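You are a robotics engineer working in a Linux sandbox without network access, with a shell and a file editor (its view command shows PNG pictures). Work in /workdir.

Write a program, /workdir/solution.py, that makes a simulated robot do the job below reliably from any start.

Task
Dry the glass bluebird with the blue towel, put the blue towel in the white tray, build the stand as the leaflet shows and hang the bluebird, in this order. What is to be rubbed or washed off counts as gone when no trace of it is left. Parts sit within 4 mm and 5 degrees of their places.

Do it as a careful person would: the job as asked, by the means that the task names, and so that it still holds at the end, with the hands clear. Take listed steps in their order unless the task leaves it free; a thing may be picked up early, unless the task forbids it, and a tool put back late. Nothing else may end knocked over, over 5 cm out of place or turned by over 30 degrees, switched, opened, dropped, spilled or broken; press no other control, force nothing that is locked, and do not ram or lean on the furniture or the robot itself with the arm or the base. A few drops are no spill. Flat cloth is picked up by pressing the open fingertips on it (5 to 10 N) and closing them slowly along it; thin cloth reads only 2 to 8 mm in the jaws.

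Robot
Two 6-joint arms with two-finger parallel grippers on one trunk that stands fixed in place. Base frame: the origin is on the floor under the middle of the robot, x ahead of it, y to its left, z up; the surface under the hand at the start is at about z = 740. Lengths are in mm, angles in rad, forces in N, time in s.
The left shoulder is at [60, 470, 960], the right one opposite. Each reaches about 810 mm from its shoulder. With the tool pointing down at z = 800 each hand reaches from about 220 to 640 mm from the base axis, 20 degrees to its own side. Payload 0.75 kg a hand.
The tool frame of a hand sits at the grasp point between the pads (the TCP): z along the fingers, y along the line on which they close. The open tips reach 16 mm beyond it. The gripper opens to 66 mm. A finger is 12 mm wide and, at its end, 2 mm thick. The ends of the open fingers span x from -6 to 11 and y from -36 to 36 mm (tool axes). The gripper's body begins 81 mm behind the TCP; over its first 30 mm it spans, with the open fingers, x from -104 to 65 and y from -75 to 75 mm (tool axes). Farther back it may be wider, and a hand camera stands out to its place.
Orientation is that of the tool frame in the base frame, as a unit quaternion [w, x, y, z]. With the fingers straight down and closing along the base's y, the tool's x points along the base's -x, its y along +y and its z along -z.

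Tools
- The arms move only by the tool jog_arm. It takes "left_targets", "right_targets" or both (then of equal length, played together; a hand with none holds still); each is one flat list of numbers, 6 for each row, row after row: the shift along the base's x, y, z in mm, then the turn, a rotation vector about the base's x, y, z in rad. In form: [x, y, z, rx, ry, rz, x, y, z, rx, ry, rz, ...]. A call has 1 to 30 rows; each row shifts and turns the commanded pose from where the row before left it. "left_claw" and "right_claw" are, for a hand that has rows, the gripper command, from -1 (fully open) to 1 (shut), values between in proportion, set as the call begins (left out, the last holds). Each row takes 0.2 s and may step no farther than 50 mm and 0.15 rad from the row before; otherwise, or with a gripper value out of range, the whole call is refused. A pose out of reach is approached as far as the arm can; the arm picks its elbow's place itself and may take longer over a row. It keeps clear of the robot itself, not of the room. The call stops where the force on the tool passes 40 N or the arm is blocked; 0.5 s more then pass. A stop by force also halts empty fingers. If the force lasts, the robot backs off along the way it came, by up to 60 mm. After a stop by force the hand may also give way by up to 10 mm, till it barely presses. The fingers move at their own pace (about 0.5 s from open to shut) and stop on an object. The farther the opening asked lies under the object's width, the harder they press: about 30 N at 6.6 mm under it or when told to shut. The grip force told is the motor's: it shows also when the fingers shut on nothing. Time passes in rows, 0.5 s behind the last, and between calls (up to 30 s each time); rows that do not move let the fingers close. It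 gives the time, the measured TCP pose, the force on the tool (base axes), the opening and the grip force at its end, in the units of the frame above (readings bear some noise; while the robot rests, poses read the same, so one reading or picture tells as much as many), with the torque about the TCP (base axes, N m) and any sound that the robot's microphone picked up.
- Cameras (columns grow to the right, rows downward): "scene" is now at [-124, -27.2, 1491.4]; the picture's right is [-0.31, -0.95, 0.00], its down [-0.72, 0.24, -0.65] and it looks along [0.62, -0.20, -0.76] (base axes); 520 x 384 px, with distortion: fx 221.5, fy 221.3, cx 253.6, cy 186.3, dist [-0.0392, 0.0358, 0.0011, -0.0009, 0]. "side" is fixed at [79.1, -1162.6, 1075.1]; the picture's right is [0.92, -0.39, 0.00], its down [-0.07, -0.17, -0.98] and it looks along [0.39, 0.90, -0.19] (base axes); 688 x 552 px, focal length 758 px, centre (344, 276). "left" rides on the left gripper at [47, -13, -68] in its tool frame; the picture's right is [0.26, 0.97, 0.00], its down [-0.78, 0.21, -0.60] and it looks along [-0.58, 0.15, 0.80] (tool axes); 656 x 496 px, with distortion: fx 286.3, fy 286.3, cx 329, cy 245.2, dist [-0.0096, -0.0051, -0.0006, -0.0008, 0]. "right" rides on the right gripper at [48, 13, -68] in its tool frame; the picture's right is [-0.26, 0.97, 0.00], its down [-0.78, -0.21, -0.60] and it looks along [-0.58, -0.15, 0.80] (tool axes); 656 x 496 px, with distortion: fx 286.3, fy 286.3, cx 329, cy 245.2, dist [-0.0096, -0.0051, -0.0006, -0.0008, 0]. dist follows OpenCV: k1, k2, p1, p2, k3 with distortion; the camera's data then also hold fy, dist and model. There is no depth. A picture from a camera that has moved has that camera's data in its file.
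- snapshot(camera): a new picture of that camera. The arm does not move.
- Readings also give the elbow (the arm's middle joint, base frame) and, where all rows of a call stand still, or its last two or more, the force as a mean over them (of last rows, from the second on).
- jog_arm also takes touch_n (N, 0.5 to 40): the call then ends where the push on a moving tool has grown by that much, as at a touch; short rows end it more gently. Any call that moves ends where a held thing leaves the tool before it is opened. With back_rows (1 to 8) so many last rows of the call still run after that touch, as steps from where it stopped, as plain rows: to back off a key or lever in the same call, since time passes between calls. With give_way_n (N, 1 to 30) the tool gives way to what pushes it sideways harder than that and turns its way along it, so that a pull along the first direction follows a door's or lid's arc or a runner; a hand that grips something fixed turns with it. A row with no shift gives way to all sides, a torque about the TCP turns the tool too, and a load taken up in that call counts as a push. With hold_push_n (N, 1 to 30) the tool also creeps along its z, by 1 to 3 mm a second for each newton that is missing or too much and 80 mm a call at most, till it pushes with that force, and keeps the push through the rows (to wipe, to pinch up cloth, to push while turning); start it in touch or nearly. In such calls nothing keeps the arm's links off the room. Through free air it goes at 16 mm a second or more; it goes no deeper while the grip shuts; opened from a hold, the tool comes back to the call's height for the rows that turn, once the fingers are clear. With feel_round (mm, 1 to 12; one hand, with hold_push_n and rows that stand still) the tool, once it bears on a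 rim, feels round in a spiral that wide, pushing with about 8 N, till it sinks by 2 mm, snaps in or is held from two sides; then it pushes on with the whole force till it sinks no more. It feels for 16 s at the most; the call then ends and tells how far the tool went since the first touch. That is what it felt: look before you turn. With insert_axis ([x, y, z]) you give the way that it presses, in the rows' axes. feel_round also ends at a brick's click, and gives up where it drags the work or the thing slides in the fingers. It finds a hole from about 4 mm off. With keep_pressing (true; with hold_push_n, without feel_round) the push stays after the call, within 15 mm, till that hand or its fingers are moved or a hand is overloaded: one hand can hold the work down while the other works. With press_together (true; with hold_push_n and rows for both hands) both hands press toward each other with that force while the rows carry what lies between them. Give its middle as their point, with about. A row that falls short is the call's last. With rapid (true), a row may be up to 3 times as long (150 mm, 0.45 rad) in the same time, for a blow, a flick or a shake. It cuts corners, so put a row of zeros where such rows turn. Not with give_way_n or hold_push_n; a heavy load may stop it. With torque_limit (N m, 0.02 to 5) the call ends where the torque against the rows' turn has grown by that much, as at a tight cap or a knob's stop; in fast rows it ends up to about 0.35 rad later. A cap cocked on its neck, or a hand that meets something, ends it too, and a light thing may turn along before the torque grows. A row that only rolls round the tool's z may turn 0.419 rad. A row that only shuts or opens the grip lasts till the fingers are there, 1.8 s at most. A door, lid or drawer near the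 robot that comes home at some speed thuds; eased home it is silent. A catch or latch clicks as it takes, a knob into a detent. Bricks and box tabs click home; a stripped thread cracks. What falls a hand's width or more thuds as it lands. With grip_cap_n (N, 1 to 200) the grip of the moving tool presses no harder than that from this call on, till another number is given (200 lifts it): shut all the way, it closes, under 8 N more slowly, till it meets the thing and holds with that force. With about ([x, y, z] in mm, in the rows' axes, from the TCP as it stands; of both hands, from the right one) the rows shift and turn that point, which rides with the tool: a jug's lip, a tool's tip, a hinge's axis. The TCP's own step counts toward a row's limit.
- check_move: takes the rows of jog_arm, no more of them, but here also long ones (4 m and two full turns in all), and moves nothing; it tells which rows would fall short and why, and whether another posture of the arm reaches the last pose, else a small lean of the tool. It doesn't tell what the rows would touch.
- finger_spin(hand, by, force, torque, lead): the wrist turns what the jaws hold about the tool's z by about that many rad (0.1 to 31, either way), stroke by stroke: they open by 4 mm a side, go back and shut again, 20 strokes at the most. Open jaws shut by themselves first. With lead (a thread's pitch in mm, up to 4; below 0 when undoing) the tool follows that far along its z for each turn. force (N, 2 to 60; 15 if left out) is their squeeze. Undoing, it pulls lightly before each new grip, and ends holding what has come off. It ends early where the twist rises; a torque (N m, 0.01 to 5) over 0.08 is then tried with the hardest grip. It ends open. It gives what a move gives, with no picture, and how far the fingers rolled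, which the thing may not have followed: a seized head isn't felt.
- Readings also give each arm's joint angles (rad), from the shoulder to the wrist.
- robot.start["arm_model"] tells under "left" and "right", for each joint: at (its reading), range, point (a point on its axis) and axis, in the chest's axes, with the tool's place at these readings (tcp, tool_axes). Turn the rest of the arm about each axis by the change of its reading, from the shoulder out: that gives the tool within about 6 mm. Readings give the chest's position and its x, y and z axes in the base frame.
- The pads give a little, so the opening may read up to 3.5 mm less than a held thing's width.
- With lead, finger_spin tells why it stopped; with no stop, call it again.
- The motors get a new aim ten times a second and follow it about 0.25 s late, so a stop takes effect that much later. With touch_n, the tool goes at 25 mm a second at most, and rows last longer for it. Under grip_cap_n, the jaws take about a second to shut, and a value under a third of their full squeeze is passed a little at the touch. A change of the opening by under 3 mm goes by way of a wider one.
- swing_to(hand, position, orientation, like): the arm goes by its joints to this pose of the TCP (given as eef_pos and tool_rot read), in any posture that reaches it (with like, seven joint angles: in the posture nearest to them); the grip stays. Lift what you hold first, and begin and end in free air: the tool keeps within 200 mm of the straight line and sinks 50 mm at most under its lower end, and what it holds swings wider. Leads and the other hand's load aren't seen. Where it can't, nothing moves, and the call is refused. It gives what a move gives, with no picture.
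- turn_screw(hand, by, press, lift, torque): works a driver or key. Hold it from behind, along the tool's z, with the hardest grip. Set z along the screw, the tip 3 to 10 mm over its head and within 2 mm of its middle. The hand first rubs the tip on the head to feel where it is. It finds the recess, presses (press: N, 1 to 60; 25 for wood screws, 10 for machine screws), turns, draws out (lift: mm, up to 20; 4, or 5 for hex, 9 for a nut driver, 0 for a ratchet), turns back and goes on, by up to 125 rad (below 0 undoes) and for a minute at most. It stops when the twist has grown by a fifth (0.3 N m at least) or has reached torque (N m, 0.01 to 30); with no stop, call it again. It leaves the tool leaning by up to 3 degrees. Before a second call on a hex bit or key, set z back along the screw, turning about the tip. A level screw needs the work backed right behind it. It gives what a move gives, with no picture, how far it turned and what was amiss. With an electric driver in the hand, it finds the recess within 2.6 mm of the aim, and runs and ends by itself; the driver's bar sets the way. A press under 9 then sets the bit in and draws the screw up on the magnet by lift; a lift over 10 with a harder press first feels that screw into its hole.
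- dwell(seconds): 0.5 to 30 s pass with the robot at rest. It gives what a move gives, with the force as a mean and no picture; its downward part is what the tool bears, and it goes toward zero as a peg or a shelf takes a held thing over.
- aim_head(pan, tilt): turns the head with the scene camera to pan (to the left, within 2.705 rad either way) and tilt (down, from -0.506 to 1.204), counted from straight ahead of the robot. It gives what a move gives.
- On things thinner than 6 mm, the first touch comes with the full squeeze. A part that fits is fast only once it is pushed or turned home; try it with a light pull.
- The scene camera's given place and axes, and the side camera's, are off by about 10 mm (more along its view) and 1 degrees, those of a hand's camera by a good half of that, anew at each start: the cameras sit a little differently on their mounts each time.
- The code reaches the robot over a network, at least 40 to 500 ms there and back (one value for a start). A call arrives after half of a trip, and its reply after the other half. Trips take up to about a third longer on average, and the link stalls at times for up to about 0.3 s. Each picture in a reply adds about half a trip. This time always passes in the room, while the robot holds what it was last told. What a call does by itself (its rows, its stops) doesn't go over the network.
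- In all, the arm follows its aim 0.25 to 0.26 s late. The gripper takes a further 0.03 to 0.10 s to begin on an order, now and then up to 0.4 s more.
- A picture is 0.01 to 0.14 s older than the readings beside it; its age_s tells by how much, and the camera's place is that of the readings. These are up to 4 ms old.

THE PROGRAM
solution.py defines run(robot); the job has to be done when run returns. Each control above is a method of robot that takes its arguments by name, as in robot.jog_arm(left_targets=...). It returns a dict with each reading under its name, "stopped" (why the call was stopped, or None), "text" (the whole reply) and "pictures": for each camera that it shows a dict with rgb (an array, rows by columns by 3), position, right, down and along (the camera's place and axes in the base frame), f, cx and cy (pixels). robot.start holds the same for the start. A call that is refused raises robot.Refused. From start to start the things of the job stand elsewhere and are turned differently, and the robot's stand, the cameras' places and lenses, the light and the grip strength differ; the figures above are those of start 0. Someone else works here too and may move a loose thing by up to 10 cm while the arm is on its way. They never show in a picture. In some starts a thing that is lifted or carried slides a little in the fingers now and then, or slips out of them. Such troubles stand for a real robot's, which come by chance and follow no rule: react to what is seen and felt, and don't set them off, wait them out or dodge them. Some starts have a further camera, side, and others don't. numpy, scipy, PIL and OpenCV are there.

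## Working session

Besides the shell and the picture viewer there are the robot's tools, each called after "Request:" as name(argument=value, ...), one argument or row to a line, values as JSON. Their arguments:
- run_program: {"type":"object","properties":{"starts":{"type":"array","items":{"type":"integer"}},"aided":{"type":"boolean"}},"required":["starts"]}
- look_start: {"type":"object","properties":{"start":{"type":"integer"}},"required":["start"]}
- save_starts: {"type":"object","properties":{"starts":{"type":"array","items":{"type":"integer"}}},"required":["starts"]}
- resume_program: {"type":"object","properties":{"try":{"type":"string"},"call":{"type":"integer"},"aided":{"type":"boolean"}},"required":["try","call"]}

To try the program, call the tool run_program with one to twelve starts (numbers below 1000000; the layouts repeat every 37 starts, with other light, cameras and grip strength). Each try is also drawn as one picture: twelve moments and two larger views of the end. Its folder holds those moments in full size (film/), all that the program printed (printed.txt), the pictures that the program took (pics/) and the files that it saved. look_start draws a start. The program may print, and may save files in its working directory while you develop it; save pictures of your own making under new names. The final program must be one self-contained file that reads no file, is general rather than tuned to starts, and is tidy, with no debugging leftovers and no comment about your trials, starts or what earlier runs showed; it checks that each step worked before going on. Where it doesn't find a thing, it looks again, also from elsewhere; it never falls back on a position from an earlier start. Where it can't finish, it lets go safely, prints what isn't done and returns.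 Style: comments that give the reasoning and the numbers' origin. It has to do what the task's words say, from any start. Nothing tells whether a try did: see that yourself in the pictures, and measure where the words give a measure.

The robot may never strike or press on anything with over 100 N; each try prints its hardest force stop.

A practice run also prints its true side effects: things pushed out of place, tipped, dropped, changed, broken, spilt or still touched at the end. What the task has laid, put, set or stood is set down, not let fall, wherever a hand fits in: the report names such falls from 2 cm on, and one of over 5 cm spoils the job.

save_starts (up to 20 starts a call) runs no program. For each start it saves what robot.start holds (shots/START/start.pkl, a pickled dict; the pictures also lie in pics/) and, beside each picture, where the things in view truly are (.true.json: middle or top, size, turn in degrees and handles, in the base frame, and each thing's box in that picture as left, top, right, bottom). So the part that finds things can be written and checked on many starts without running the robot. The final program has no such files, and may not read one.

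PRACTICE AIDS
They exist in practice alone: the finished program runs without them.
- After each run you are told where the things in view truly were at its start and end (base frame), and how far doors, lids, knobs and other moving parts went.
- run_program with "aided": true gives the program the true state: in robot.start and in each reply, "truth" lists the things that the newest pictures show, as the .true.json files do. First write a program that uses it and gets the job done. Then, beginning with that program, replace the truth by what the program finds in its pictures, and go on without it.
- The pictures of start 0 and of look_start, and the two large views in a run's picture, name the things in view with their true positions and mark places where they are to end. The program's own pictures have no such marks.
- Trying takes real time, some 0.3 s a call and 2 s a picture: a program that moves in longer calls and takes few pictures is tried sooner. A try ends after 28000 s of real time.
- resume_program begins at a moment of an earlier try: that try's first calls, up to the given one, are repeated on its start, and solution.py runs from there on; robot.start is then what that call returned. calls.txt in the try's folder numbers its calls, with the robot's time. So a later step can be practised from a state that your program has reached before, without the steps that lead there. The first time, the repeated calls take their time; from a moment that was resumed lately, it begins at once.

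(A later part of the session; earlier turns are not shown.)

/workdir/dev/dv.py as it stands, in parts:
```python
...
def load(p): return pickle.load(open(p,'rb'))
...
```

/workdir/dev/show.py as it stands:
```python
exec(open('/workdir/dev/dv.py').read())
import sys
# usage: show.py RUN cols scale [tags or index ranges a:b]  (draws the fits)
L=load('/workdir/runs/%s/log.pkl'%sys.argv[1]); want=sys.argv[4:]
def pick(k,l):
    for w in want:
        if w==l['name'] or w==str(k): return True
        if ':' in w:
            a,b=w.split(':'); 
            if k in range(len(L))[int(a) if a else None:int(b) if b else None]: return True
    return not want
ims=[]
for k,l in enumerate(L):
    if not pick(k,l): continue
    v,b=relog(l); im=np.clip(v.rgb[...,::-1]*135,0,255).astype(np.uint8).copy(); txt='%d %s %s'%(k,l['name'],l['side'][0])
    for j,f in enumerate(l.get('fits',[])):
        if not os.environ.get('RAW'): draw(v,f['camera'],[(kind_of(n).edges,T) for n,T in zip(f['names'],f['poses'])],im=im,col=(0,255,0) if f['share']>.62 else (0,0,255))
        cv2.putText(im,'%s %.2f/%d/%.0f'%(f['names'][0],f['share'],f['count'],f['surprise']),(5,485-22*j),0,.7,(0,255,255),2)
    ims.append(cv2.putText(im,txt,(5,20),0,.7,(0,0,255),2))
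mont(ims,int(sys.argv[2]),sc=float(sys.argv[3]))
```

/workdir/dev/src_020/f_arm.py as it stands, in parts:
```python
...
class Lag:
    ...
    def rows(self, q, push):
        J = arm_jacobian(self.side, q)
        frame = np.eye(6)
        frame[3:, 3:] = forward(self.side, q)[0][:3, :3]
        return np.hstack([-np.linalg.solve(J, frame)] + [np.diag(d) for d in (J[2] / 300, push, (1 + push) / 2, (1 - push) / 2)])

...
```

```bash
cd /workdir && cat > dev/calls.py <<'E'
# calls.py RUN side t0 t1 [text]
import pickle,sys,numpy as np
np.set_printoptions(precision=1,suppress=True,linewidth=170)
C=pickle.load(open('/workdir/runs/%s/calls.pkl'%sys.argv[1],'rb')); s=sys.argv[2]
for i,c in enumerate(C):
    r=c['reply']
    if float(sys.argv[3])<r['clock']<float(sys.argv[4]):
        print(i,c['tag'],r['clock'],r[s+'_eef_pos'],'cmd',c['cmd'][s][:3,3],'F',r[s+'_wrist_force'],r[s+'_finger_gap'],r[s+'_grasp_force'],'q',np.round(r[s+'_joint angles'],2).tolist(),{k:(len(v)//6 if 'targ' in k else v) for k,v in c['args'].items()},(r['stopped'] or '')[:60])
        if len(sys.argv)>5: print('    ',[l for l in r['text'].split('\n') if not l.startswith(('left_','right_','clock','chest','head'))])
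E
python3 dev/calls.py 021_start243 right 662 682 t; python3 dev/calls.py 021_start236 left 631 642; python3 dev/show.py 021_start236 2 1.0 86 87 && cp dev/m.png dev/m1.png && python3 dev/show.py 021_start243 2 1.0 72 73 && python3 -c "
import cv2,numpy as np
cv2.imwrite('/workdir/dev/m.png',np.vstack([cv2.imread('/workdir/dev/m1.png'),cv2.imread('/workdir/dev/m.png')]))"
```

```text
229 insert 663.4 [506.1, -62.9, 978.6] cmd [509.4 -63.4 988.9] F [-7.8, -3.1, 4.2] 12.9 32.6 q [0.51, 0.57, 0.0, 1.68, 2.09, 0.93, 0.74] {'right_targets': 4} 
     ["right joints allow a turn about the tool's z of: [2.269, -3.665]"]
230 insert 664.9 [506.7, -63.8, 976.6] cmd [509.3 -64.7 984.8] F [-4.6, -1.6, 3.2] 12.9 33.4 q [0.5, 0.57, 0.0, 1.68, 2.09, 0.94, 0.73] {'right_targets': 2} 
     ["right joints allow a turn about the tool's z of: [2.269, -3.665]"]
231 insert 667.2 [507.2, -63.9, 965.1] cmd [507.8 -64.  972.9] F [-1.9, -0.8, 4.3] 12.9 32.8 q [0.5, 0.6, 0.0, 1.68, 2.1, 0.95, 0.7] {'right_targets': 6} 
     ["right joints allow a turn about the tool's z of: [2.269, -3.665]"]
232 insert 668.8 [507.8, -63.6, 958.3] cmd [508.1 -64.  957.7] F [-0.2, -0.8, 7.2] 12.9 32.8 q [0.5, 0.62, 0.0, 1.68, 2.13, 0.97, 0.67] {'right_targets': 5} 
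     ["right joints allow a turn about the tool's z of: [2.269, -3.665]"]
233 insert 671.5 [509.0, -63.0, 958.1] cmd [508.1 -64.  957.7] F [-4.5, -2.5, 15.0] 12.9 32.5 q [0.5, 0.64, 0.0, 1.68, 2.16, 1.0, 0.64] {'right_targets': 10, 'hold_push_n': 14, 'insert_axis': [0, 0, -1]} 
     ["right joints allow a turn about the tool's z of: [2.269, -3.665]"]
234 let_go 673.0 [509.2, -63.0, 958.4] cmd [509.3 -63.4 957.5] F [0.7, 0.5, -1.5] 24.7 0.2 q [0.5, 0.64, 0.0, 1.68, 2.16, 1.0, 0.65] {'right_targets': 1, 'right_claw': 0.24545454545454548} 
     ["right hand out of reach, approached as far as the arm can: row 1 (row 1: the arm can't take that pose from this posture; short by 0.0 mm and 0.052 rad)", "right joints allow a turn about the tool's z of: [2.269, -3.665]"]
235 recover 675.2 [495.2, -98.1, 931.1] cmd [500.  -97.9 981.6] F [10.8, 5.7, -8.1] 24.8 0.0 q [0.45, 0.63, 0.0, 1.81, 2.17, 1.1, 0.55] {'right_targets': 8} 
     ["right joints allow a turn about the tool's z of: [2.443, -3.491]"]
236 recover 677.5 [494.7, -98.0, 930.7] cmd [501.7 -96.1 984.2] F [0.4, 0.2, -7.8] 24.8 0.1 q [0.45, 0.63, 0.0, 1.81, 2.17, 1.09, 0.55] {'right_targets': 8} 
     ["right joints allow a turn about the tool's z of: [2.443, -3.491]"]
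237 recover 679.8 [499.1, -95.5, 948.7] cmd [501.6 -95.9 987. ] F [-0.6, 0.3, -7.2] 24.8 0.0 q [0.45, 0.6, 0.0, 1.79, 2.14, 1.06, 0.58] {'right_targets': 8} 
     ["right joints allow a turn about the tool's z of: [2.443, -3.665]"]
238 recover 681.4 [497.4, -94.3, 958.6] cmd [500.2 -98.2 988.2] F [10.1, 4.6, -7.8] 24.8 0.1 q [0.45, 0.58, 0.0, 1.79, 2.13, 1.06, 0.6] {'right_targets': 5} 
     ["right joints allow a turn about the tool's z of: [2.443, -3.665]"]
217 take 631.8 [426.4, 105.0, 814.4] cmd [427.1 101.3 830.6] F [11.2, -9.8, -1.7] 54.0 0.1 q [0.71, 0.96, 0.0, 0.88, 0.18, 1.57, 0.72] {'left_targets': 5} 
218 take 633.6 [420.5, 106.2, 800.4] cmd [422.  101.5 819.3] F [14.1, -12.5, -2.5] 54.0 0.1 q [0.72, 0.96, 0.0, 0.94, 0.18, 1.53, 0.72] {'left_targets': 4} 
219 take 634.7 [418.6, 104.7, 798.9] cmd [420.3 100.9 816. ] F [12.7, -11.8, -4.3] 54.0 0.1 q [0.72, 0.96, 0.0, 0.94, 0.18, 1.52, 0.72] {'left_targets': 2} 
220 take 636.0 [418.3, 105.1, 797.6] cmd [421.2 102.4 815.2] F [15.6, -13.1, -2.0] 54.0 0.1 q [0.72, 0.96, 0.0, 0.95, 0.18, 1.51, 0.71] {'left_targets': 2} 
221 take 637.3 [418.3, 104.7, 803.1] cmd [421.2 102.4 815.2] F [-6.8, 5.7, -0.3] 0.1 20.3 q [0.72, 0.94, 0.0, 0.95, 0.18, 1.52, 0.71] {'left_targets': 1, 'left_claw': 1.0, 'grip_cap_n': 200} stopped in row 1 (left hand): the held thing left the tool; 
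222 recover 638.4 [418.8, 104.2, 802.9] cmd [420.6 102.1 815.3] F [-2.0, 1.4, -0.5] 13.7 0.0 q [0.72, 0.94, 0.0, 0.95, 0.18, 1.51, 0.71] {'left_targets': 1, 'left_claw': 0.5727272727272728} 
223 recover 640.6 [432.2, 104.1, 828.9] cmd [434.7 103.5 838.2] F [-14.0, 12.0, 0.5] 13.7 0.1 q [0.71, 0.96, 0.0, 0.82, 0.18, 1.63, 0.72] {'left_targets': 8} 
224 recover 641.9 [429.1, 106.6, 827.0] cmd [432.6 103.  849.5] F [19.1, -15.3, -3.5] 13.7 0.0 q [0.71, 0.96, 0.0, 0.84, 0.18, 1.63, 0.72] {'left_targets': 3} 
```

View /workdir/dev/m.png

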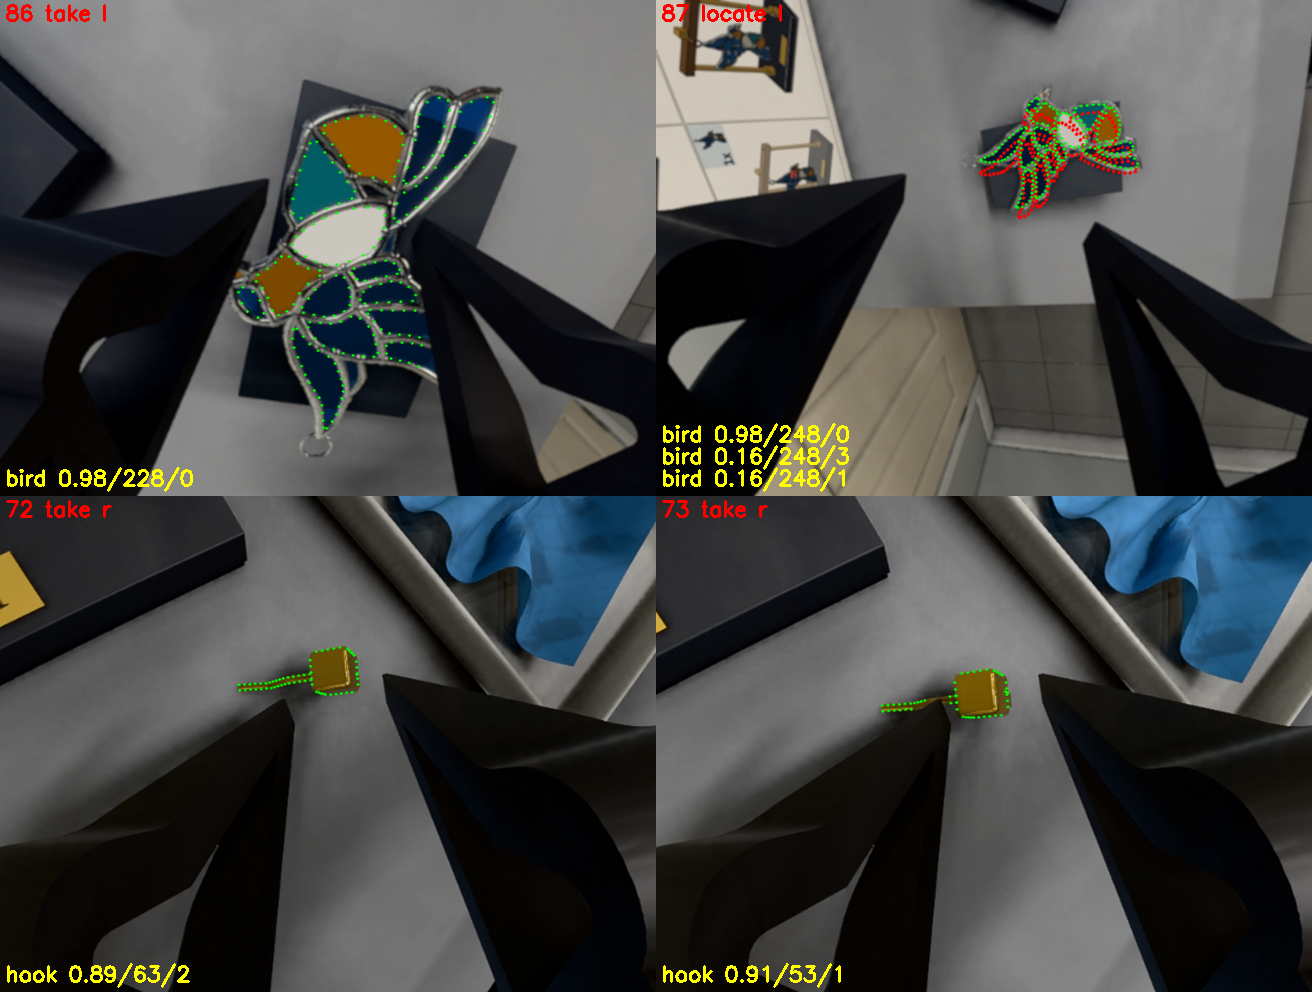

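```bash
cd /workdir && python3 - <<'E'
import pickle,glob,numpy as np
np.set_printoptions(precision=1,suppress=True,linewidth=190)
for f in sorted(glob.glob('runs/0[12]*/calls.pkl')):
    C=pickle.load(open(f,'rb'))
    for i,c in enumerate(C):
        if 'hold_push_n' in c['args'] and 'cmd' in c:
            s=[k for k in c['args'] if 'targ' in k][0].split('_')[0]
            print(f.split('/')[1],i,c['tag'],'feel' if 'feel_round' in c['args'] else 'push')
            n=0
            for d in C[i-1:i+8]:
                if s+'_targets' in d['args']:
                    r=d['reply']; rows=np.reshape(d['args'][s+'_targets'],(-1,6))
                    print('     ',d['tag'],'z %.1f'%r[s+'_eef_pos'][2],'lead',d['cmd'][s][:3,3]-r[s+'_eef_pos'],'rows dz %.1f'%rows[:,2].sum(),'Fz',r[s+'_wrist_force'][2],r[s+'_finger_gap'],'OOR' if 'out of reach' in r['text'] else '',(r['stopped'] or '')[:40]); n+=1
                    if n>4: break
E
python3 -c "
import pickle;s=pickle.load(open('/workdir/shots/0/start.pkl','rb'));print([j['range'] for j in s['arm_model']['right']['joints']] if 'joints' in s['arm_model']['right'] else s['arm_model']['right'])"
```

```text
{'at': [-0.91351, 0.01187, 0.0, 1.57464, -0.00349, 1.5687, -0.91159], 'range': [[-3.05433, 3.05433], [-1.81514, 1.22173], [0.0, 0.0], [0.03491, 3.10669], [-3.05433, 3.05433], [-1.8326, 2.19911], [-3.05433, 3.05433]], 'point': [[60.0, -470.0, -48.1], [60.0, -470.0, 0.0], [60.0, -470.0, 0.0], [98.6, -520.0, 299.3], [220.7, -678.3, 296.1], [281.8, -757.4, 294.6], [280.7, -756.5, 189.8]], 'axis': [[0.0, 0.0, 1.0], [0.7917, 0.611, 0.0], [0.0, 0.0, 0.0], [0.7917, 0.611, 0.0], [0.6109, -0.7916, -0.0157], [0.7916, 0.611, -0.0035], [-0.0111, 0.0087, -0.9999]], 'slides': [False, False, False, False, False, False, False], 'tcp': [279.7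, -755.7, 94.8], 'tool_axes': [[-0.9999, 0.0027, 0.0103], [0.0028, 1.0, 0.0086], [-0.0103, 0.0087, -0.9999]]}Traceback (most recent call last):
  File "<stdin>", line 8, in <module>
KeyError: 'tag'
```

```bash
cd /workdir && python3 - <<'E'
import pickle,glob,numpy as np
np.set_printoptions(precision=1,suppress=True,linewidth=190)
for f in sorted(glob.glob('runs/01[4-9]*/calls.pkl')+glob.glob('runs/02*/calls.pkl')):
    C=pickle.load(open(f,'rb'))
    for i,c in enumerate(C):
        if 'hold_push_n' in c['args'] and 'cmd' in c and 'tag' in c:
            s=[k for k in c['args'] if 'targ' in k][0].split('_')[0]
            print(f.split('/')[1],i,c['tag'],'feel' if 'feel_round' in c['args'] else 'push')
            n=0
            for d in C[i-1:i+8]:
                if s+'_targets' in d['args']:
                    r=d['reply']; rows=np.reshape(d['args'][s+'_targets'],(-1,6))
                    print('     ',d['tag'],'z %.1f'%r[s+'_eef_pos'][2],'lead',d['cmd'][s][:3,3]-r[s+'_eef_pos'],'dz %.1f'%rows[:,2].sum(),'Fz',r[s+'_wrist_force'][2],r[s+'_finger_gap'],'OOR' if 'out of reach' in r['text'] else '',(r['stopped'] or '')[:40]); n+=1
                    if n>3: break
E
```

```text
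016_start49 118 insert push
      insert z 870.8 lead [0.4 1.9 0.8] dz -23.2 Fz 9.3 9.1  
      insert z 864.8 lead [-1.3  0.7  6.8] dz 0.0 Fz 12.1 9.1  
      let_go z 855.9 lead [ 3.1  4.  23.2] dz 0.0 Fz 3.4 23.2  
      let_go z 859.9 lead [ 2.1  5.6 38.8] dz 19.6 Fz -7.8 23.2  
017_start82 181 insert feel
      insert z 963.8 lead [-1.3 -1.3 -3. ] dz -14.8 Fz 13.0 15.4  
      insert z 963.4 lead [-1.  -1.4 -2.6] dz 0.0 Fz 10.5 15.4  
      recover z 971.5 lead [ 3.9  2.5 29.6] dz 24.2 Fz -3.4 15.4  
      insert z 970.5 lead [ 4.7 -1.7 40.4] dz 9.8 Fz 0.8 15.4  
017_start82 196 insert feel
      insert z 963.7 lead [-0.3 -2.6 -2.9] dz -18.8 Fz 14.4 15.4  
      insert z 963.6 lead [ 0.6 -3.1 -2.8] dz 0.0 Fz 8.4 15.4  
      recover z 977.2 lead [ 7.   0.4 41.9] dz 40.1 Fz -5.8 15.4  
      insert z 980.4 lead [ 4.4  0.5 39.1] dz 0.4 Fz 1.3 15.4  
017_start82 210 insert feel
      insert z 963.4 lead [-1.9 -2.2 -3. ] dz -18.4 Fz 18.3 15.4  
      insert z 963.0 lead [-0.3 -1.7 -2.6] dz 0.0 Fz 6.9 15.4  
      recover z 974.6 lead [ 7.1  0.9 45.7] dz 41.0 Fz -7.5 15.4  
      withdraw z 1031.0 lead [ 2.6 -0.1 25. ] dz 35.6 Fz 2.4 15.4  
018_start134 162 insert feel
      insert z 886.4 lead [ 0.7  3.2 13.5] dz -4.9 Fz 3.8 9.2  
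      insert z 857.8 lead [ 1.5  3.2 42.1] dz 0.0 Fz -1.2 9.2  stopped in row 2 (right hand): it sank a
      insert z 857.9 lead [ 0.   4.2 15. ] dz 1.6 Fz 1.3 9.2  
      let_go z 857.6 lead [ 0.8  4.2 15.3] dz 0.0 Fz -0.1 23.0  
018_start46 98 insert push
      insert z 867.1 lead [1.5 1.5 7.1] dz -25.1 Fz 12.3 9.1  
      insert z 857.6 lead [ 0.3 -1.6 16.6] dz 0.0 Fz 16.0 6.9  
      let_go z 839.3 lead [ 3.7  3.2 25.4] dz 0.0 Fz 4.3 20.8  
      let_go z 850.1 lead [ 6.3  3.8 49. ] dz 34.4 Fz -10.7 20.8  
018_start46 128 insert push
      insert z 860.4 lead [ 1.2  0.2 -2.2] dz -29.3 Fz 9.6 9.2  
      insert z 859.7 lead [ 0.1 -1.  -1.5] dz 0.0 Fz 14.4 8.8  
      let_go z 846.7 lead [ 2.3  2.1 10.8] dz 0.0 Fz 4.0 23.0  
      let_go z 868.6 lead [ 4.6  2.9 29.3] dz 40.3 Fz -7.6 23.0  
018_start52 169 insert push
      insert z 874.5 lead [ -1.2  -0.3 -13.3] dz -26.7 Fz 22.1 9.1  
      insert z 874.1 lead [ -1.1   0.2 -12.9] dz 0.0 Fz 15.4 8.8  
      recover z 926.1 lead [ 3.1  4.  16.1] dz 81.3 Fz -8.6 9.1  
      recover z 925.6 lead [0.7 5.3 2.7] dz -13.9 Fz 0.1 9.1  
019_start73 392 insert feel
      insert z 981.7 lead [-1.5 -1.8 -4.1] dz -16.6 Fz 15.9 12.7  
      insert z 962.8 lead [ 2.2 -3.9 14.8] dz 0.0 Fz 0.7 12.7  stopped in row 2 (right hand): it sank a
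      insert z 968.1 lead [ 3.1 -2.6 -1.7] dz 7.7 Fz -4.0 12.7  
      insert z 962.3 lead [ 1.3 -4.1  4.1] dz 0.0 Fz 17.5 12.8  
019_start73 394 insert push
      insert z 968.1 lead [ 3.1 -2.6 -1.7] dz 7.7 Fz -4.0 12.7  
      insert z 962.3 lead [ 1.3 -4.1  4.1] dz 0.0 Fz 17.5 12.8  
      let_go z 960.9 lead [ 1.4 -3.2 -0.3] dz 0.0 Fz 10.8 24.8  
      let_go z 995.1 lead [ 1.9 -1.3 21.1] dz 55.6 Fz -6.2 24.8  
020_start193 140 insert push
      insert z 865.9 lead [ 0.4 -1.2 -4.5] dz -26.0 Fz 12.5 9.2  
      insert z 859.4 lead [ 0.7 -2.   2. ] dz 0.0 Fz 13.3 9.3  
      let_go z 851.0 lead [1.4 0.9 3.9] dz 0.0 Fz 3.0 23.0  
      let_go z 876.9 lead [ 1.8  1.8 15.4] dz 37.4 Fz -6.8 23.0  
020_start213 166 insert feel
      insert z 956.3 lead [-0.2  1.6 27.9] dz 15.4 Fz -1.5 14.9  
      insert z 939.8 lead [ 1.2 -0.2 44.4] dz 0.0 Fz 8.3 14.9  
      insert z 938.9 lead [-1.2 -1.6  8.8] dz -19.9 Fz 17.4 15.0  
      let_go z 905.5 lead [ 0.6  4.5 42.2] dz 0.0 Fz 3.0 29.0  
020_start213 267 insert push
      insert z 949.4 lead [ 0.5 -0.   2.7] dz -15.3 Fz 8.1 12.9  
      insert z 949.5 lead [-1.3 -1.1  2.6] dz 0.0 Fz 14.7 12.9  
      recover z 977.2 lead [ 1.8  1.1 49.4] dz 74.3 Fz -7.7 12.9  
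      recover z 976.4 lead [ 2.3  1.1 50.1] dz -0.0 Fz -6.1 12.9  
020_start213 281 insert push
      insert z 949.5 lead [-0.1 -0.3  5.2] dz -15.1 Fz 7.4 12.9  
      insert z 949.5 lead [-1.1 -1.6  5.2] dz 0.0 Fz 14.7 12.9  
      recover z 979.8 lead [-0.   0.6 49.5] dz 74.5 Fz -6.4 12.9  
      recover z 978.7 lead [ 0.9  0.7 50.6] dz 0.0 Fz -6.1 12.9  
020_start213 295 insert feel
      insert z 964.0 lead [-1.2  0.4  8.9] dz -16.2 Fz 4.0 12.9  
      insert z 955.6 lead [-2.9  6.3 17.3] dz 0.0 Fz 0.1 12.9  stopped in row 2 (right hand): it sank a
      insert z 960.0 lead [-2.   2.7 -0.9] dz -5.4 Fz 4.8 12.9  
      insert z 949.7 lead [-2.4  0.1  9.4] dz 0.0 Fz 14.0 12.9  
020_start213 297 insert push
      insert z 960.0 lead [-2.   2.7 -0.9] dz -5.4 Fz 4.8 12.9  
      insert z 949.7 lead [-2.4  0.1  9.4] dz 0.0 Fz 14.0 12.9  
      recover z 983.1 lead [-0.9  2.6 43. ] dz 77.3 Fz -8.0 12.9  
      recover z 985.5 lead [-1.3  2.7 40.6] dz 0.0 Fz -5.7 12.9  
020_start214 131 insert push
      insert z 849.5 lead [ 0.8 -0.8 -4.2] dz -25.8 Fz 11.5 9.4  
      insert z 849.0 lead [ 0.6 -1.3 -3.7] dz 0.0 Fz 14.5 9.4  
      recover z 892.4 lead [ 4.1  6.4 34.6] dz 82.2 Fz -9.4 9.4  
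      recover z 893.2 lead [ 4.8  5.6 33.8] dz 0.0 Fz -7.5 9.4  
021_start243 233 insert push
      insert z 958.3 lead [ 0.3 -0.4 -0.6] dz -15.2 Fz 7.2 12.9  
      insert z 958.1 lead [-0.9 -1.  -0.4] dz 0.0 Fz 15.0 12.9  
      let_go z 958.4 lead [ 0.1 -0.4 -0.9] dz 0.0 Fz -1.5 24.7 OOR 
      recover z 931.1 lead [ 4.8  0.2 50.5] dz 6.9 Fz -8.1 24.8  
```

```bash
cd /workdir && for r in 021_start246 020_start215 021_start240; do grep "best_goal L G12" runs/$r/trace.txt | tail -1; grep "choose bird" runs/$r/trace.txt | tail -1; done; tail -14 runs/021_start246/calls.txt | cut -c1-200; python3 dev/calls.py 021_start246 left 722 740;  python3 dev/show.py 021_start246 2 1.0 91 92 93 94
```

```text
  687  90   best_goal L G12:0.0 -> (377,-23,873;-160) 0s
  665  86   choose bird <3.25,L,16> at [ 14.8 -31.7  18.1] way [ 0.  -0.2 -1. ] close [1. 0. 0.] slant 0.00
  804  99   best_goal L G12:0.0 -> (378,-67,873;149) 0s
  788  95   choose bird <3.55,L,18> at [ 14.8 -24.8  16.8] way [ 0.  -0.2 -1. ] close [-1.  0.  0.] slant 0.00
  682  89   best_goal L G12:0.0 -> (428,49,873;-166) 0s
  657  85   choose bird <2.85,L,16> at [ 14.8 -31.7  18.1] way [ 0.  -0.2 -1. ] close [1. 0. 0.] slant 0.00
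332 723.3 s jog_arm
333 725.1 s jog_arm
334 727.1 s jog_arm
335 729.1 s jog_arm
336 730.5 s jog_arm
337 731.7 s jog_arm
338 733.9 s jog_arm
339 740.9 s jog_arm
340 742.7 s jog_arm
341 743.7 s jog_arm
342 750.7 s jog_arm
343 751.9 s jog_arm
344 752.2 s snapshot
345 756.4 s jog_arm
237 mount 723.3 [345.9, 2.4, 852.5] cmd [347.4  -0.9 860.3] F [-4.7, 6.2, 4.1] 44.4 27.1 q [0.91, 0.67, 0.0, 2.04, 2.76, 1.0, 0.07] {'left_targets': 4} 
238 mount 725.1 [347.3, -4.8, 850.1] cmd [349.8  -7.8 857.6] F [-3.8, 6.2, 3.5] 44.4 27.2 q [0.92, 0.69, 0.0, 2.01, 2.77, 0.99, 0.08] {'left_targets': 5} 
239 mount 727.1 [350.3, -13.4, 844.7] cmd [353.2 -17.  853.3] F [-4.6, 7.0, 4.8] 44.4 27.0 q [0.92, 0.72, 0.0, 1.97, 2.77, 0.98, 0.08] {'left_targets': 6} 
240 mount 729.1 [351.4, -15.5, 838.5] cmd [353.9 -17.3 842.7] F [-3.3, 5.4, 6.1] 44.4 26.8 q [0.92, 0.74, 0.0, 1.96, 2.78, 1.0, 0.06] {'left_targets': 6} 
241 mount 730.5 [350.5, -14.1, 839.2] cmd [354.  -16.2 858.7] F [3.5, -6.1, -11.2] 44.4 27.1 q [0.92, 0.74, 0.0, 1.96, 2.77, 0.99, 0.08] {'left_targets': 3} 
242 let_go 731.7 [350.4, -13.8, 839.1] cmd [354.  -16.2 858.7] F [4.4, -6.7, -9.5] 52.3 0.0 q [0.92, 0.73, 0.0, 1.96, 2.77, 0.99, 0.08] {'left_targets': 1, 'left_claw': -0.5878787878787879} 
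243 let_go 733.9 [338.2, 17.0, 845.1] cmd [341.4  16.1 863.2] F [4.7, -6.4, -9.8] 52.3 0.1 q [0.9, 0.68, 0.0, 2.1, 2.76, 1.07, 0.05] {'left_targets': 7} 
```

View /workdir/dev/m.png

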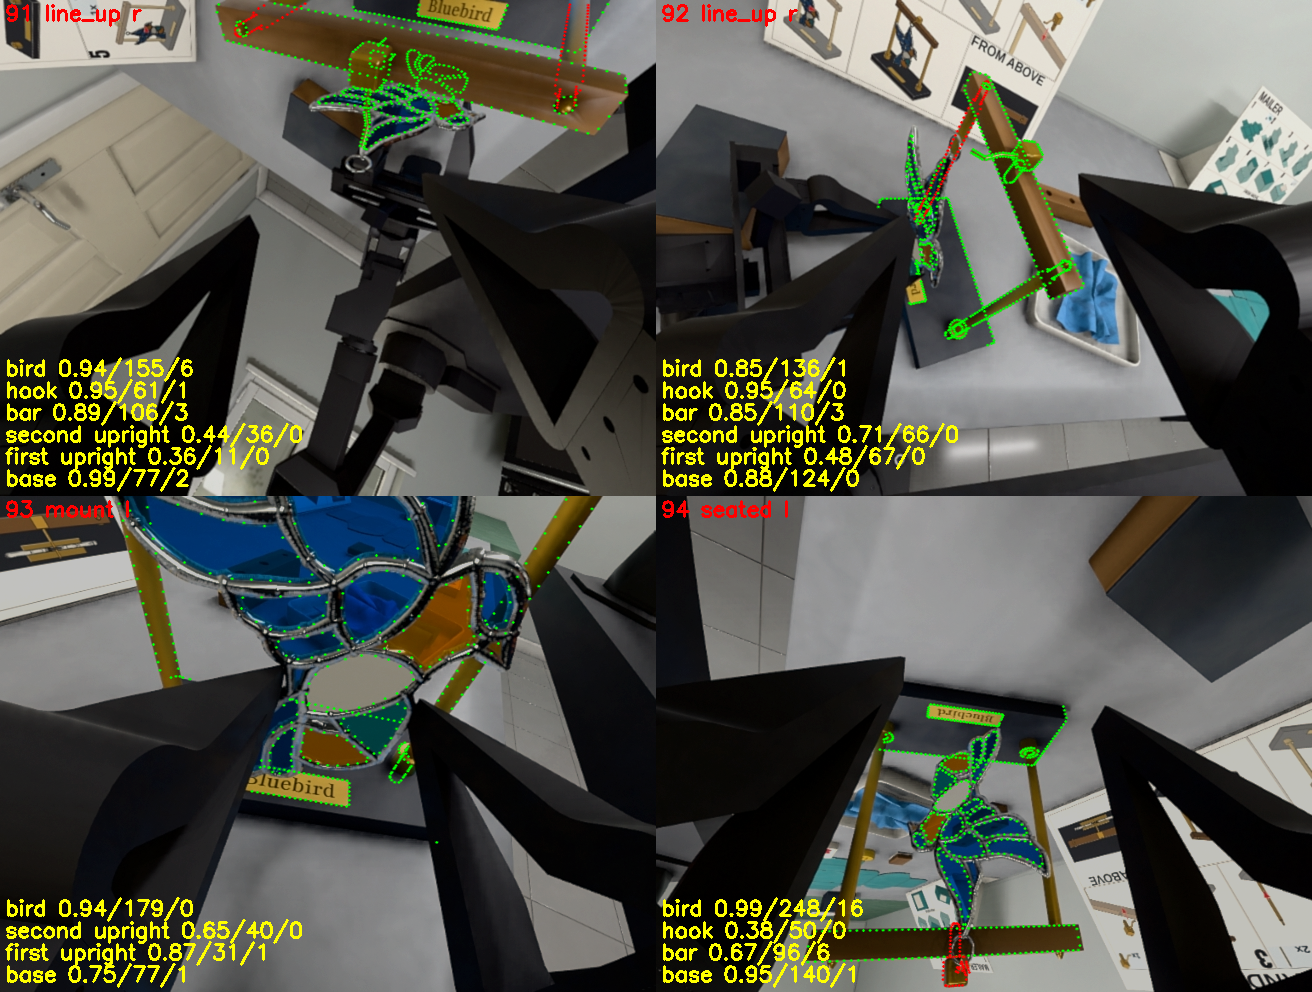

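```bash
cd /workdir && wc -l src/*.py && cat src/f_arm.py
```

```text
   315 src/a_geom.py
   262 src/c_vision.py
    92 src/d_models.py
   206 src/d_things.py
   175 src/d_things_search.py
   216 src/e_belief.py
   263 src/f_arm.py
   388 src/g_rig.py
   340 src/h_hands.py
   433 src/i_job.py
  2690 total

# ----------------------------------------------------------------------------------------------
# The arms. All poses given to an Arm are true ones; it turns them into commands.
# ----------------------------------------------------------------------------------------------
# A joint stays put until its command leads by the edge of a friction band: LAG_WIDTH to either
# side of a middle that gravity shifts by LAG_SAG for each 300 mm of the joint's lever. Both were
# measured in slow steps to and fro; they differ by a third from one start to another.
LAG_WIDTH = vec(0.002, 0.011, 0.006, 0.002, 0.003, 0.002)
LAG_SAG = vec(0, 0.011, 0.005, 0.012, 0.004, 0)
LAG_LOCAL = vec(0.0015, 0.004, 0.003, 0.003, 0.003, 0.002)      # what that leaves open at one posture
SEEN_STEP = vec(0.0011, 0.0011, 0.0013, 0.003, 0.002, 0.004)    # a smaller change is lost in the encoders' steps


def arm_jacobian(side, q):
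    T = forward(side, q + 1e-4 * np.vstack([np.zeros(6), np.eye(6)]))[0]
    return np.c_[T[1:, :3, 3] - T[0, :3, 3], turn_of(T[1:, :3, :3] @ T[0, :3, :3].T)].T / 1e-4


class Lag:
    """A Kalman filter on how far the commands lead the joints. Its state: the error of the tracked
    command (the robot never tells it), then for each joint the sag, the width and both edges' rest."""

    def __init__(self, side):
        self.side = side
        self.x = np.r_[np.zeros(6), LAG_SAG, LAG_WIDTH, np.zeros(12)]
        self.P = np.diag(np.r_[np.zeros(6), 0.3 * LAG_SAG, 0.3 * LAG_WIDTH, LAG_LOCAL, LAG_LOCAL] ** 2)

    def lose_command(self):
        self.P[:6], self.P[:, :6] = 0, 0
        self.P[:6, :6] = np.diag(loose(6.0, 0.012) ** 2)

    def rows(self, q, push):
        J = arm_jacobian(self.side, q)
        frame = np.eye(6)
        frame[3:, 3:] = forward(self.side, q)[0][:3, :3]
        return np.hstack([-np.linalg.solve(J, frame)] + [np.diag(d) for d in (J[2] / 300, push, (1 + push) / 2, (1 - push) / 2)])

    def lead(self, q, push):
        return self.rows(q, push) @ self.x

    def learn(self, q, push, lead, which, way):
        """Takes in the leads of the joints that slid; returns the tracked command's correction."""
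        keep = np.exp(-0.02 - way / 0.4)
        self.x[18:] *= keep
        self.P[18:] *= keep
        self.P[:, 18:] *= keep
        self.P[18:, 18:] += np.diag(np.tile(LAG_LOCAL, 2) ** 2) * (1 - keep ** 2)
        H = self.rows(q, push)[which]
        noise = (0.5 * SEEN_STEP + min(way, 0.3) * 0.008)[which]        # a fast joint coasts into its band
        gain = self.P @ H.T @ np.linalg.inv(H @ self.P @ H.T + np.diag(noise ** 2))
        self.x += gain @ np.clip(lead[which] - H @ self.x, -0.04, 0.04)
        self.P -= gain @ H @ self.P
        error, self.x[:6] = self.x[:6].copy(), 0
        return error


class Arm:
    def __init__(self, rig, side):
        self.rig, self.side, self.belief = rig, side, rig.belief
        self.held, self.least_gap, self.setbacks, self.grey = None, 0.0, 0, None
        self.way_on, self.way_back = [], []         # tool poses that it is about to pass, and that lead out of touch
        self.lens = View(rig.last["pictures"][side])
        self.told_mount = inv(self.reading()) @ self.lens.told
        self.lag = Lag(side)
        self.belief.put(side, ARM_ERROR, ARM_SPREAD)
        self.belief.put(side + " slack", np.zeros(6), SLACK_SPREAD)
        self.belief.put(side + " camera", self.told_mount, MOUNT_SPREAD, side)
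        self.belief.move_arm(side, inverse(side, self.reading()))
        self.guess_command()

    def guess_command(self):
        q, self.push = self.belief.joints[self.side], np.zeros(6)
        self.command = forward(self.side, q + self.lag.lead(q, self.push))[0]
        self.lag.lose_command()

    def value(self, name):
        return self.rig.last[self.side + "_" + name]

    def reading(self):
        w, x, y, z = self.value("tool_rot")
        return pose(self.value("eef_pos"), Rotation.from_quat([x, y, z, w]).as_matrix())

    @property
    def tool(self):
        return self.belief[self.side]

    @property
    def opening(self):
        return max(float(self.value("finger_gap")), 0.0)

    def read_joints(self, T):
        """The joint readings at which the tool truly stands at T (any array of poses)."""
        want = inverse(self.side, T)
        q = want - self.belief.value[self.side][:6]
        for _ in range(3):
            q = q + np.nan_to_num(want - inverse(self.side, self.belief.tool_at(self.side, q)))
        return q

    @property
    def other(self):
        return self.rig.right if self.side == "left" else self.rig.left

    @property
    def posture(self):
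        return inverse(self.side, self.tool)

    def balls(self, q, opening=None, load=True):
        T, elbow, wrist = forward(self.side, q)
        own = [finger_balls(self.opening if opening is None else opening), palm_balls(self.side)]
        if load and self.held:
            own.append(moved_balls(self.belief.value[self.held], kind_of(self.held).balls))
        return np.concatenate([moved_balls(T, part) for part in own] + [link_balls(self.side, elbow, wrist)], -2)

    def room(self, q, ignore=(), opening=None, load=True):
        """The least gap to anything, the other arm included, for any array of true postures."""
        mine = self.balls(np.nan_to_num(q), opening, load)
        least = clearance(mine, self.rig.obstacles(ignore))
        if "other arm" not in ignore:
            theirs = self.other.balls(inverse(self.other.side, np.array([self.other.tool, *self.other.way_on]))).reshape(-1, 4)
            theirs = theirs[np.isfinite(theirs).all(1)]
            flat_ = mine.reshape(-1, 4)
            square = (flat_[:, :3] ** 2).sum(1)[:, None] + (theirs[:, :3] ** 2).sum(1) - 2 * flat_[:, :3] @ theirs[:, :3].T
            gaps = (np.sqrt(np.maximum(square, 0)) - theirs[:, 3]).min(1) - flat_[:, 3]
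            least = np.minimum(least, gaps.reshape(mine.shape[:-1]).min(-1) - 8)
        return least

    def strain(self, T, opening, ignore=(), slack=0.0):
        """A cost for each of an array of tool poses: it grows toward the joints' limits and toward
        things near the fingers or the arm, and is infinite where the empty hand cannot be."""
        q = inverse(self.side, T)
        bend, palm = joint_room(q) + 0.02 * slack, palm_balls(self.side)
        cost, ok = np.full(bend.shape, np.inf), bend > 0.03
        ok &= (T[..., 2, :3] @ palm[:, :3].T + T[..., 2, 3:] - palm[:, 3]).min(-1) > TABLE
        if ok.any():
            cases, again = np.unique(np.round(np.c_[q[ok], np.broadcast_to(opening, ok.shape)[ok]], 4), axis=0, return_inverse=True)
            balls, n = self.balls(cases[:, :6], cases[:, 6], load=False), 2 * len(FINGER_BALLS)
            boxes = self.rig.obstacles(ignore)
            fingers, rest = (clearance(part, boxes)[again.ravel()] + slack for part in (balls[:, :n], balls[:, n:]))
            cost[ok] = np.where((fingers > 0) & (rest > 3), 0.25 / (bend[ok] + 0.1) + 1 / (np.abs(fingers) + 0.7) + 8 / (np.abs(rest) + 3), np.inf)
        return cost

    def worst_strain(self, stages, opening, ignore=(), slack=0.0):
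        """The largest strain over several such arrays."""
        cost = self.strain(stages[0], opening, ignore, slack)
        for T in stages[1:]:
            ok = np.isfinite(cost)
            cost[ok] = np.maximum(cost[ok], self.strain(T[ok], np.broadcast_to(opening, ok.shape)[ok], ignore, slack))
        return cost

    def send(self, commands, **options):
        """Plays commanded poses. It is a trouble if the arm is stopped or loses what it holds."""
        for k in range(0, len(commands), 30):
            rows, before = [], self.reading()
            for T in commands[k:k + 30]:
                rows += [float(x) for x in gap_between(self.command, T)]
                self.command = T
            try:
                reply = self.rig.call("jog_arm", **{self.side + "_targets": rows}, **options)
                stopped = reply["stopped"] or ("out of reach" if "out of reach" in reply["text"] else None)
            except self.rig.robot.Refused as refusal:
                stopped = str(refusal)
            if "hold_push_n" in options:        # the push stays, so the command has crept on with the tool
                self.command = shifted(self.command, self.reading()[:3, 3] - before[:3, 3])
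                self.lag.lose_command()
            elif stopped:
                self.guess_command()
            self.rig.check_grips()
            if stopped and "feel_round" not in options:
                raise Trouble("the %s arm was stopped: %s" % (self.side, stopped))

    def follow(self, poses):
        """Moves through true poses, one to a row. Each joint's command leads by what friction will
        hold back, and a first row takes that up where a joint turns round."""
        before = self.belief.joints[self.side]
        q = np.vstack([before, self.read_joints(np.array(poses))])
        if not np.isfinite(q).all():
            raise Trouble("a pose is out of the %s arm's reach" % self.side)
        commands, anchor, moved = [], before.copy(), np.zeros(6)
        for k in range(1, len(q)):
            ahead = q[min(k + 1, len(q) - 1)] - anchor
            moves = np.abs(ahead) > SEEN_STEP
            push = np.where(moves, np.sign(ahead), self.push if k > 1 else 0)
            anchor = np.where(moves, q[k], anchor)
            if k == 1 and np.any(push * (push - self.push)):
                commands.append(q[0] + self.lag.lead(q[0], push))
            moved = np.where(push == self.push, moved, 0) + q[k] - q[k - 1]
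            self.push = push
            commands.append(q[k] + self.lag.lead(q[k], push))
        commands += commands[-1:]
        rows, last = [], self.command
        for T in forward(self.side, np.array(commands))[0]:
            d = gap_between(last, T)
            n = int(max(norm(d[:3]) / 49, norm(d[3:]) / 0.148)) + 1
            rows += [nudged(last, d * (k + 1) / n) for k in range(n)]
            last = T
        self.send(rows)
        if not self.rig.touching:
            now = self.belief.joints[self.side]
            short = (q[-1] - now) * self.push
            told = (moved * self.push - short > 0.5 * SEEN_STEP) | (short > SEEN_STEP)
            error = self.lag.learn(now, self.push, commands[-1] - now, told & (self.push != 0), norm(q[-1] - before))
            self.command = pose(self.command[:3, 3] + error[:3], self.command[:3, :3] @ turn(error[3:]))

    def line(self, *poses, speed=40.0):
        """In straight lines through the poses, at about that many mm a second."""
        rows = []
        for start, end in zip((self.tool, *poses), poses):
            d = gap_between(start, end)
            n = int(max(norm(d[:3]), 150 * norm(d[3:])) / (0.2 * speed)) + 1
            rows += [nudged(start, d * (k + 1) / n) for k in range(n)]
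        self.follow(rows)

    def miss(self, T, point=(0, 0, 0)):
        """How far a point of the tool frame is from where it would be at T."""
        return norm(at(self.tool, point) - at(T, point))

    def settle(self, T, tolerance=0.8, point=(0, 0, 0)):
        for _ in range(3):
            self.line(T, speed=25)
            if self.miss(T, point) < tolerance:
                break

    def travel(self, T, margin=20.0, speed=180.0):
        """To T through free air; tells whether there was a way."""
        start, goal = self.posture, inverse(self.side, T)
        if joint_room(goal) < -0.05:
            return False
        ends = np.array([start, goal])
        tight, places = self.room(ends) - 1.5, forward(self.side, ends)[0][:, :3, 3]
        if tight[1] < -1.5:
            return False

        def free(q):        # the margin may be less near an end that has less room itself
            far = np.linalg.norm(forward(self.side, q)[0][:, None, :3, 3] - places, axis=-1)
            return self.room(q) > np.minimum(margin, (tight + 0.15 * far).min(1))

        path = find_path(start, goal, free, self.rig.rng)
        if path is None:
            return False
        dense = forward(self.side, np.vstack([np.linspace(a, b, int(norm(b - a) / 0.01) + 2)[1:] for a, b in zip(path, path[1:])]))[0]
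        steps = np.maximum(np.linalg.norm(np.diff(dense[:, :3, 3], axis=0), axis=1),
                           300 * np.linalg.norm(np.diff(dense[:, :3, :3], axis=0), axis=(1, 2)) / np.sqrt(2))
        way = np.r_[0, np.cumsum(steps)]
        n = int(way[-1] / (0.2 * speed)) + 3
        share = np.arange(1, n + 1) / n
        share -= np.sin(2 * np.pi * share) / (2 * np.pi) * min(1.0, 3.0 / n + 0.15)    # ease in and out
        self.way_back = []
        self.follow(dense[np.minimum(np.searchsorted(way, share * way[-1] - 1e-6), len(dense) - 1)])
        return True

    def jaws(self, opening, **options):
        self.send([self.command], **{self.side + "_claw": float(np.clip(1 - opening / 33.0, -1, 1))}, **options)

    def look(self):
        view = View(self.rig.robot.snapshot(camera=self.side)["pictures"][self.side])
        self.belief.move_arm(self.side, inverse(self.side, view.told @ inv(self.told_mount)))
        view.name, view.camera = self.side + " camera", self.belief[self.side + " camera"]
        view.hidden = finger_mask(view, self.belief.value[view.name], self.opening)
        view.arms = self.other.balls(self.other.posture, load=False)
        if self.grey is None:       # the first look is at the table, and the exposure never changes
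            self.grey = view.table_colour()
        view.balance(self.grey)
        return view
```

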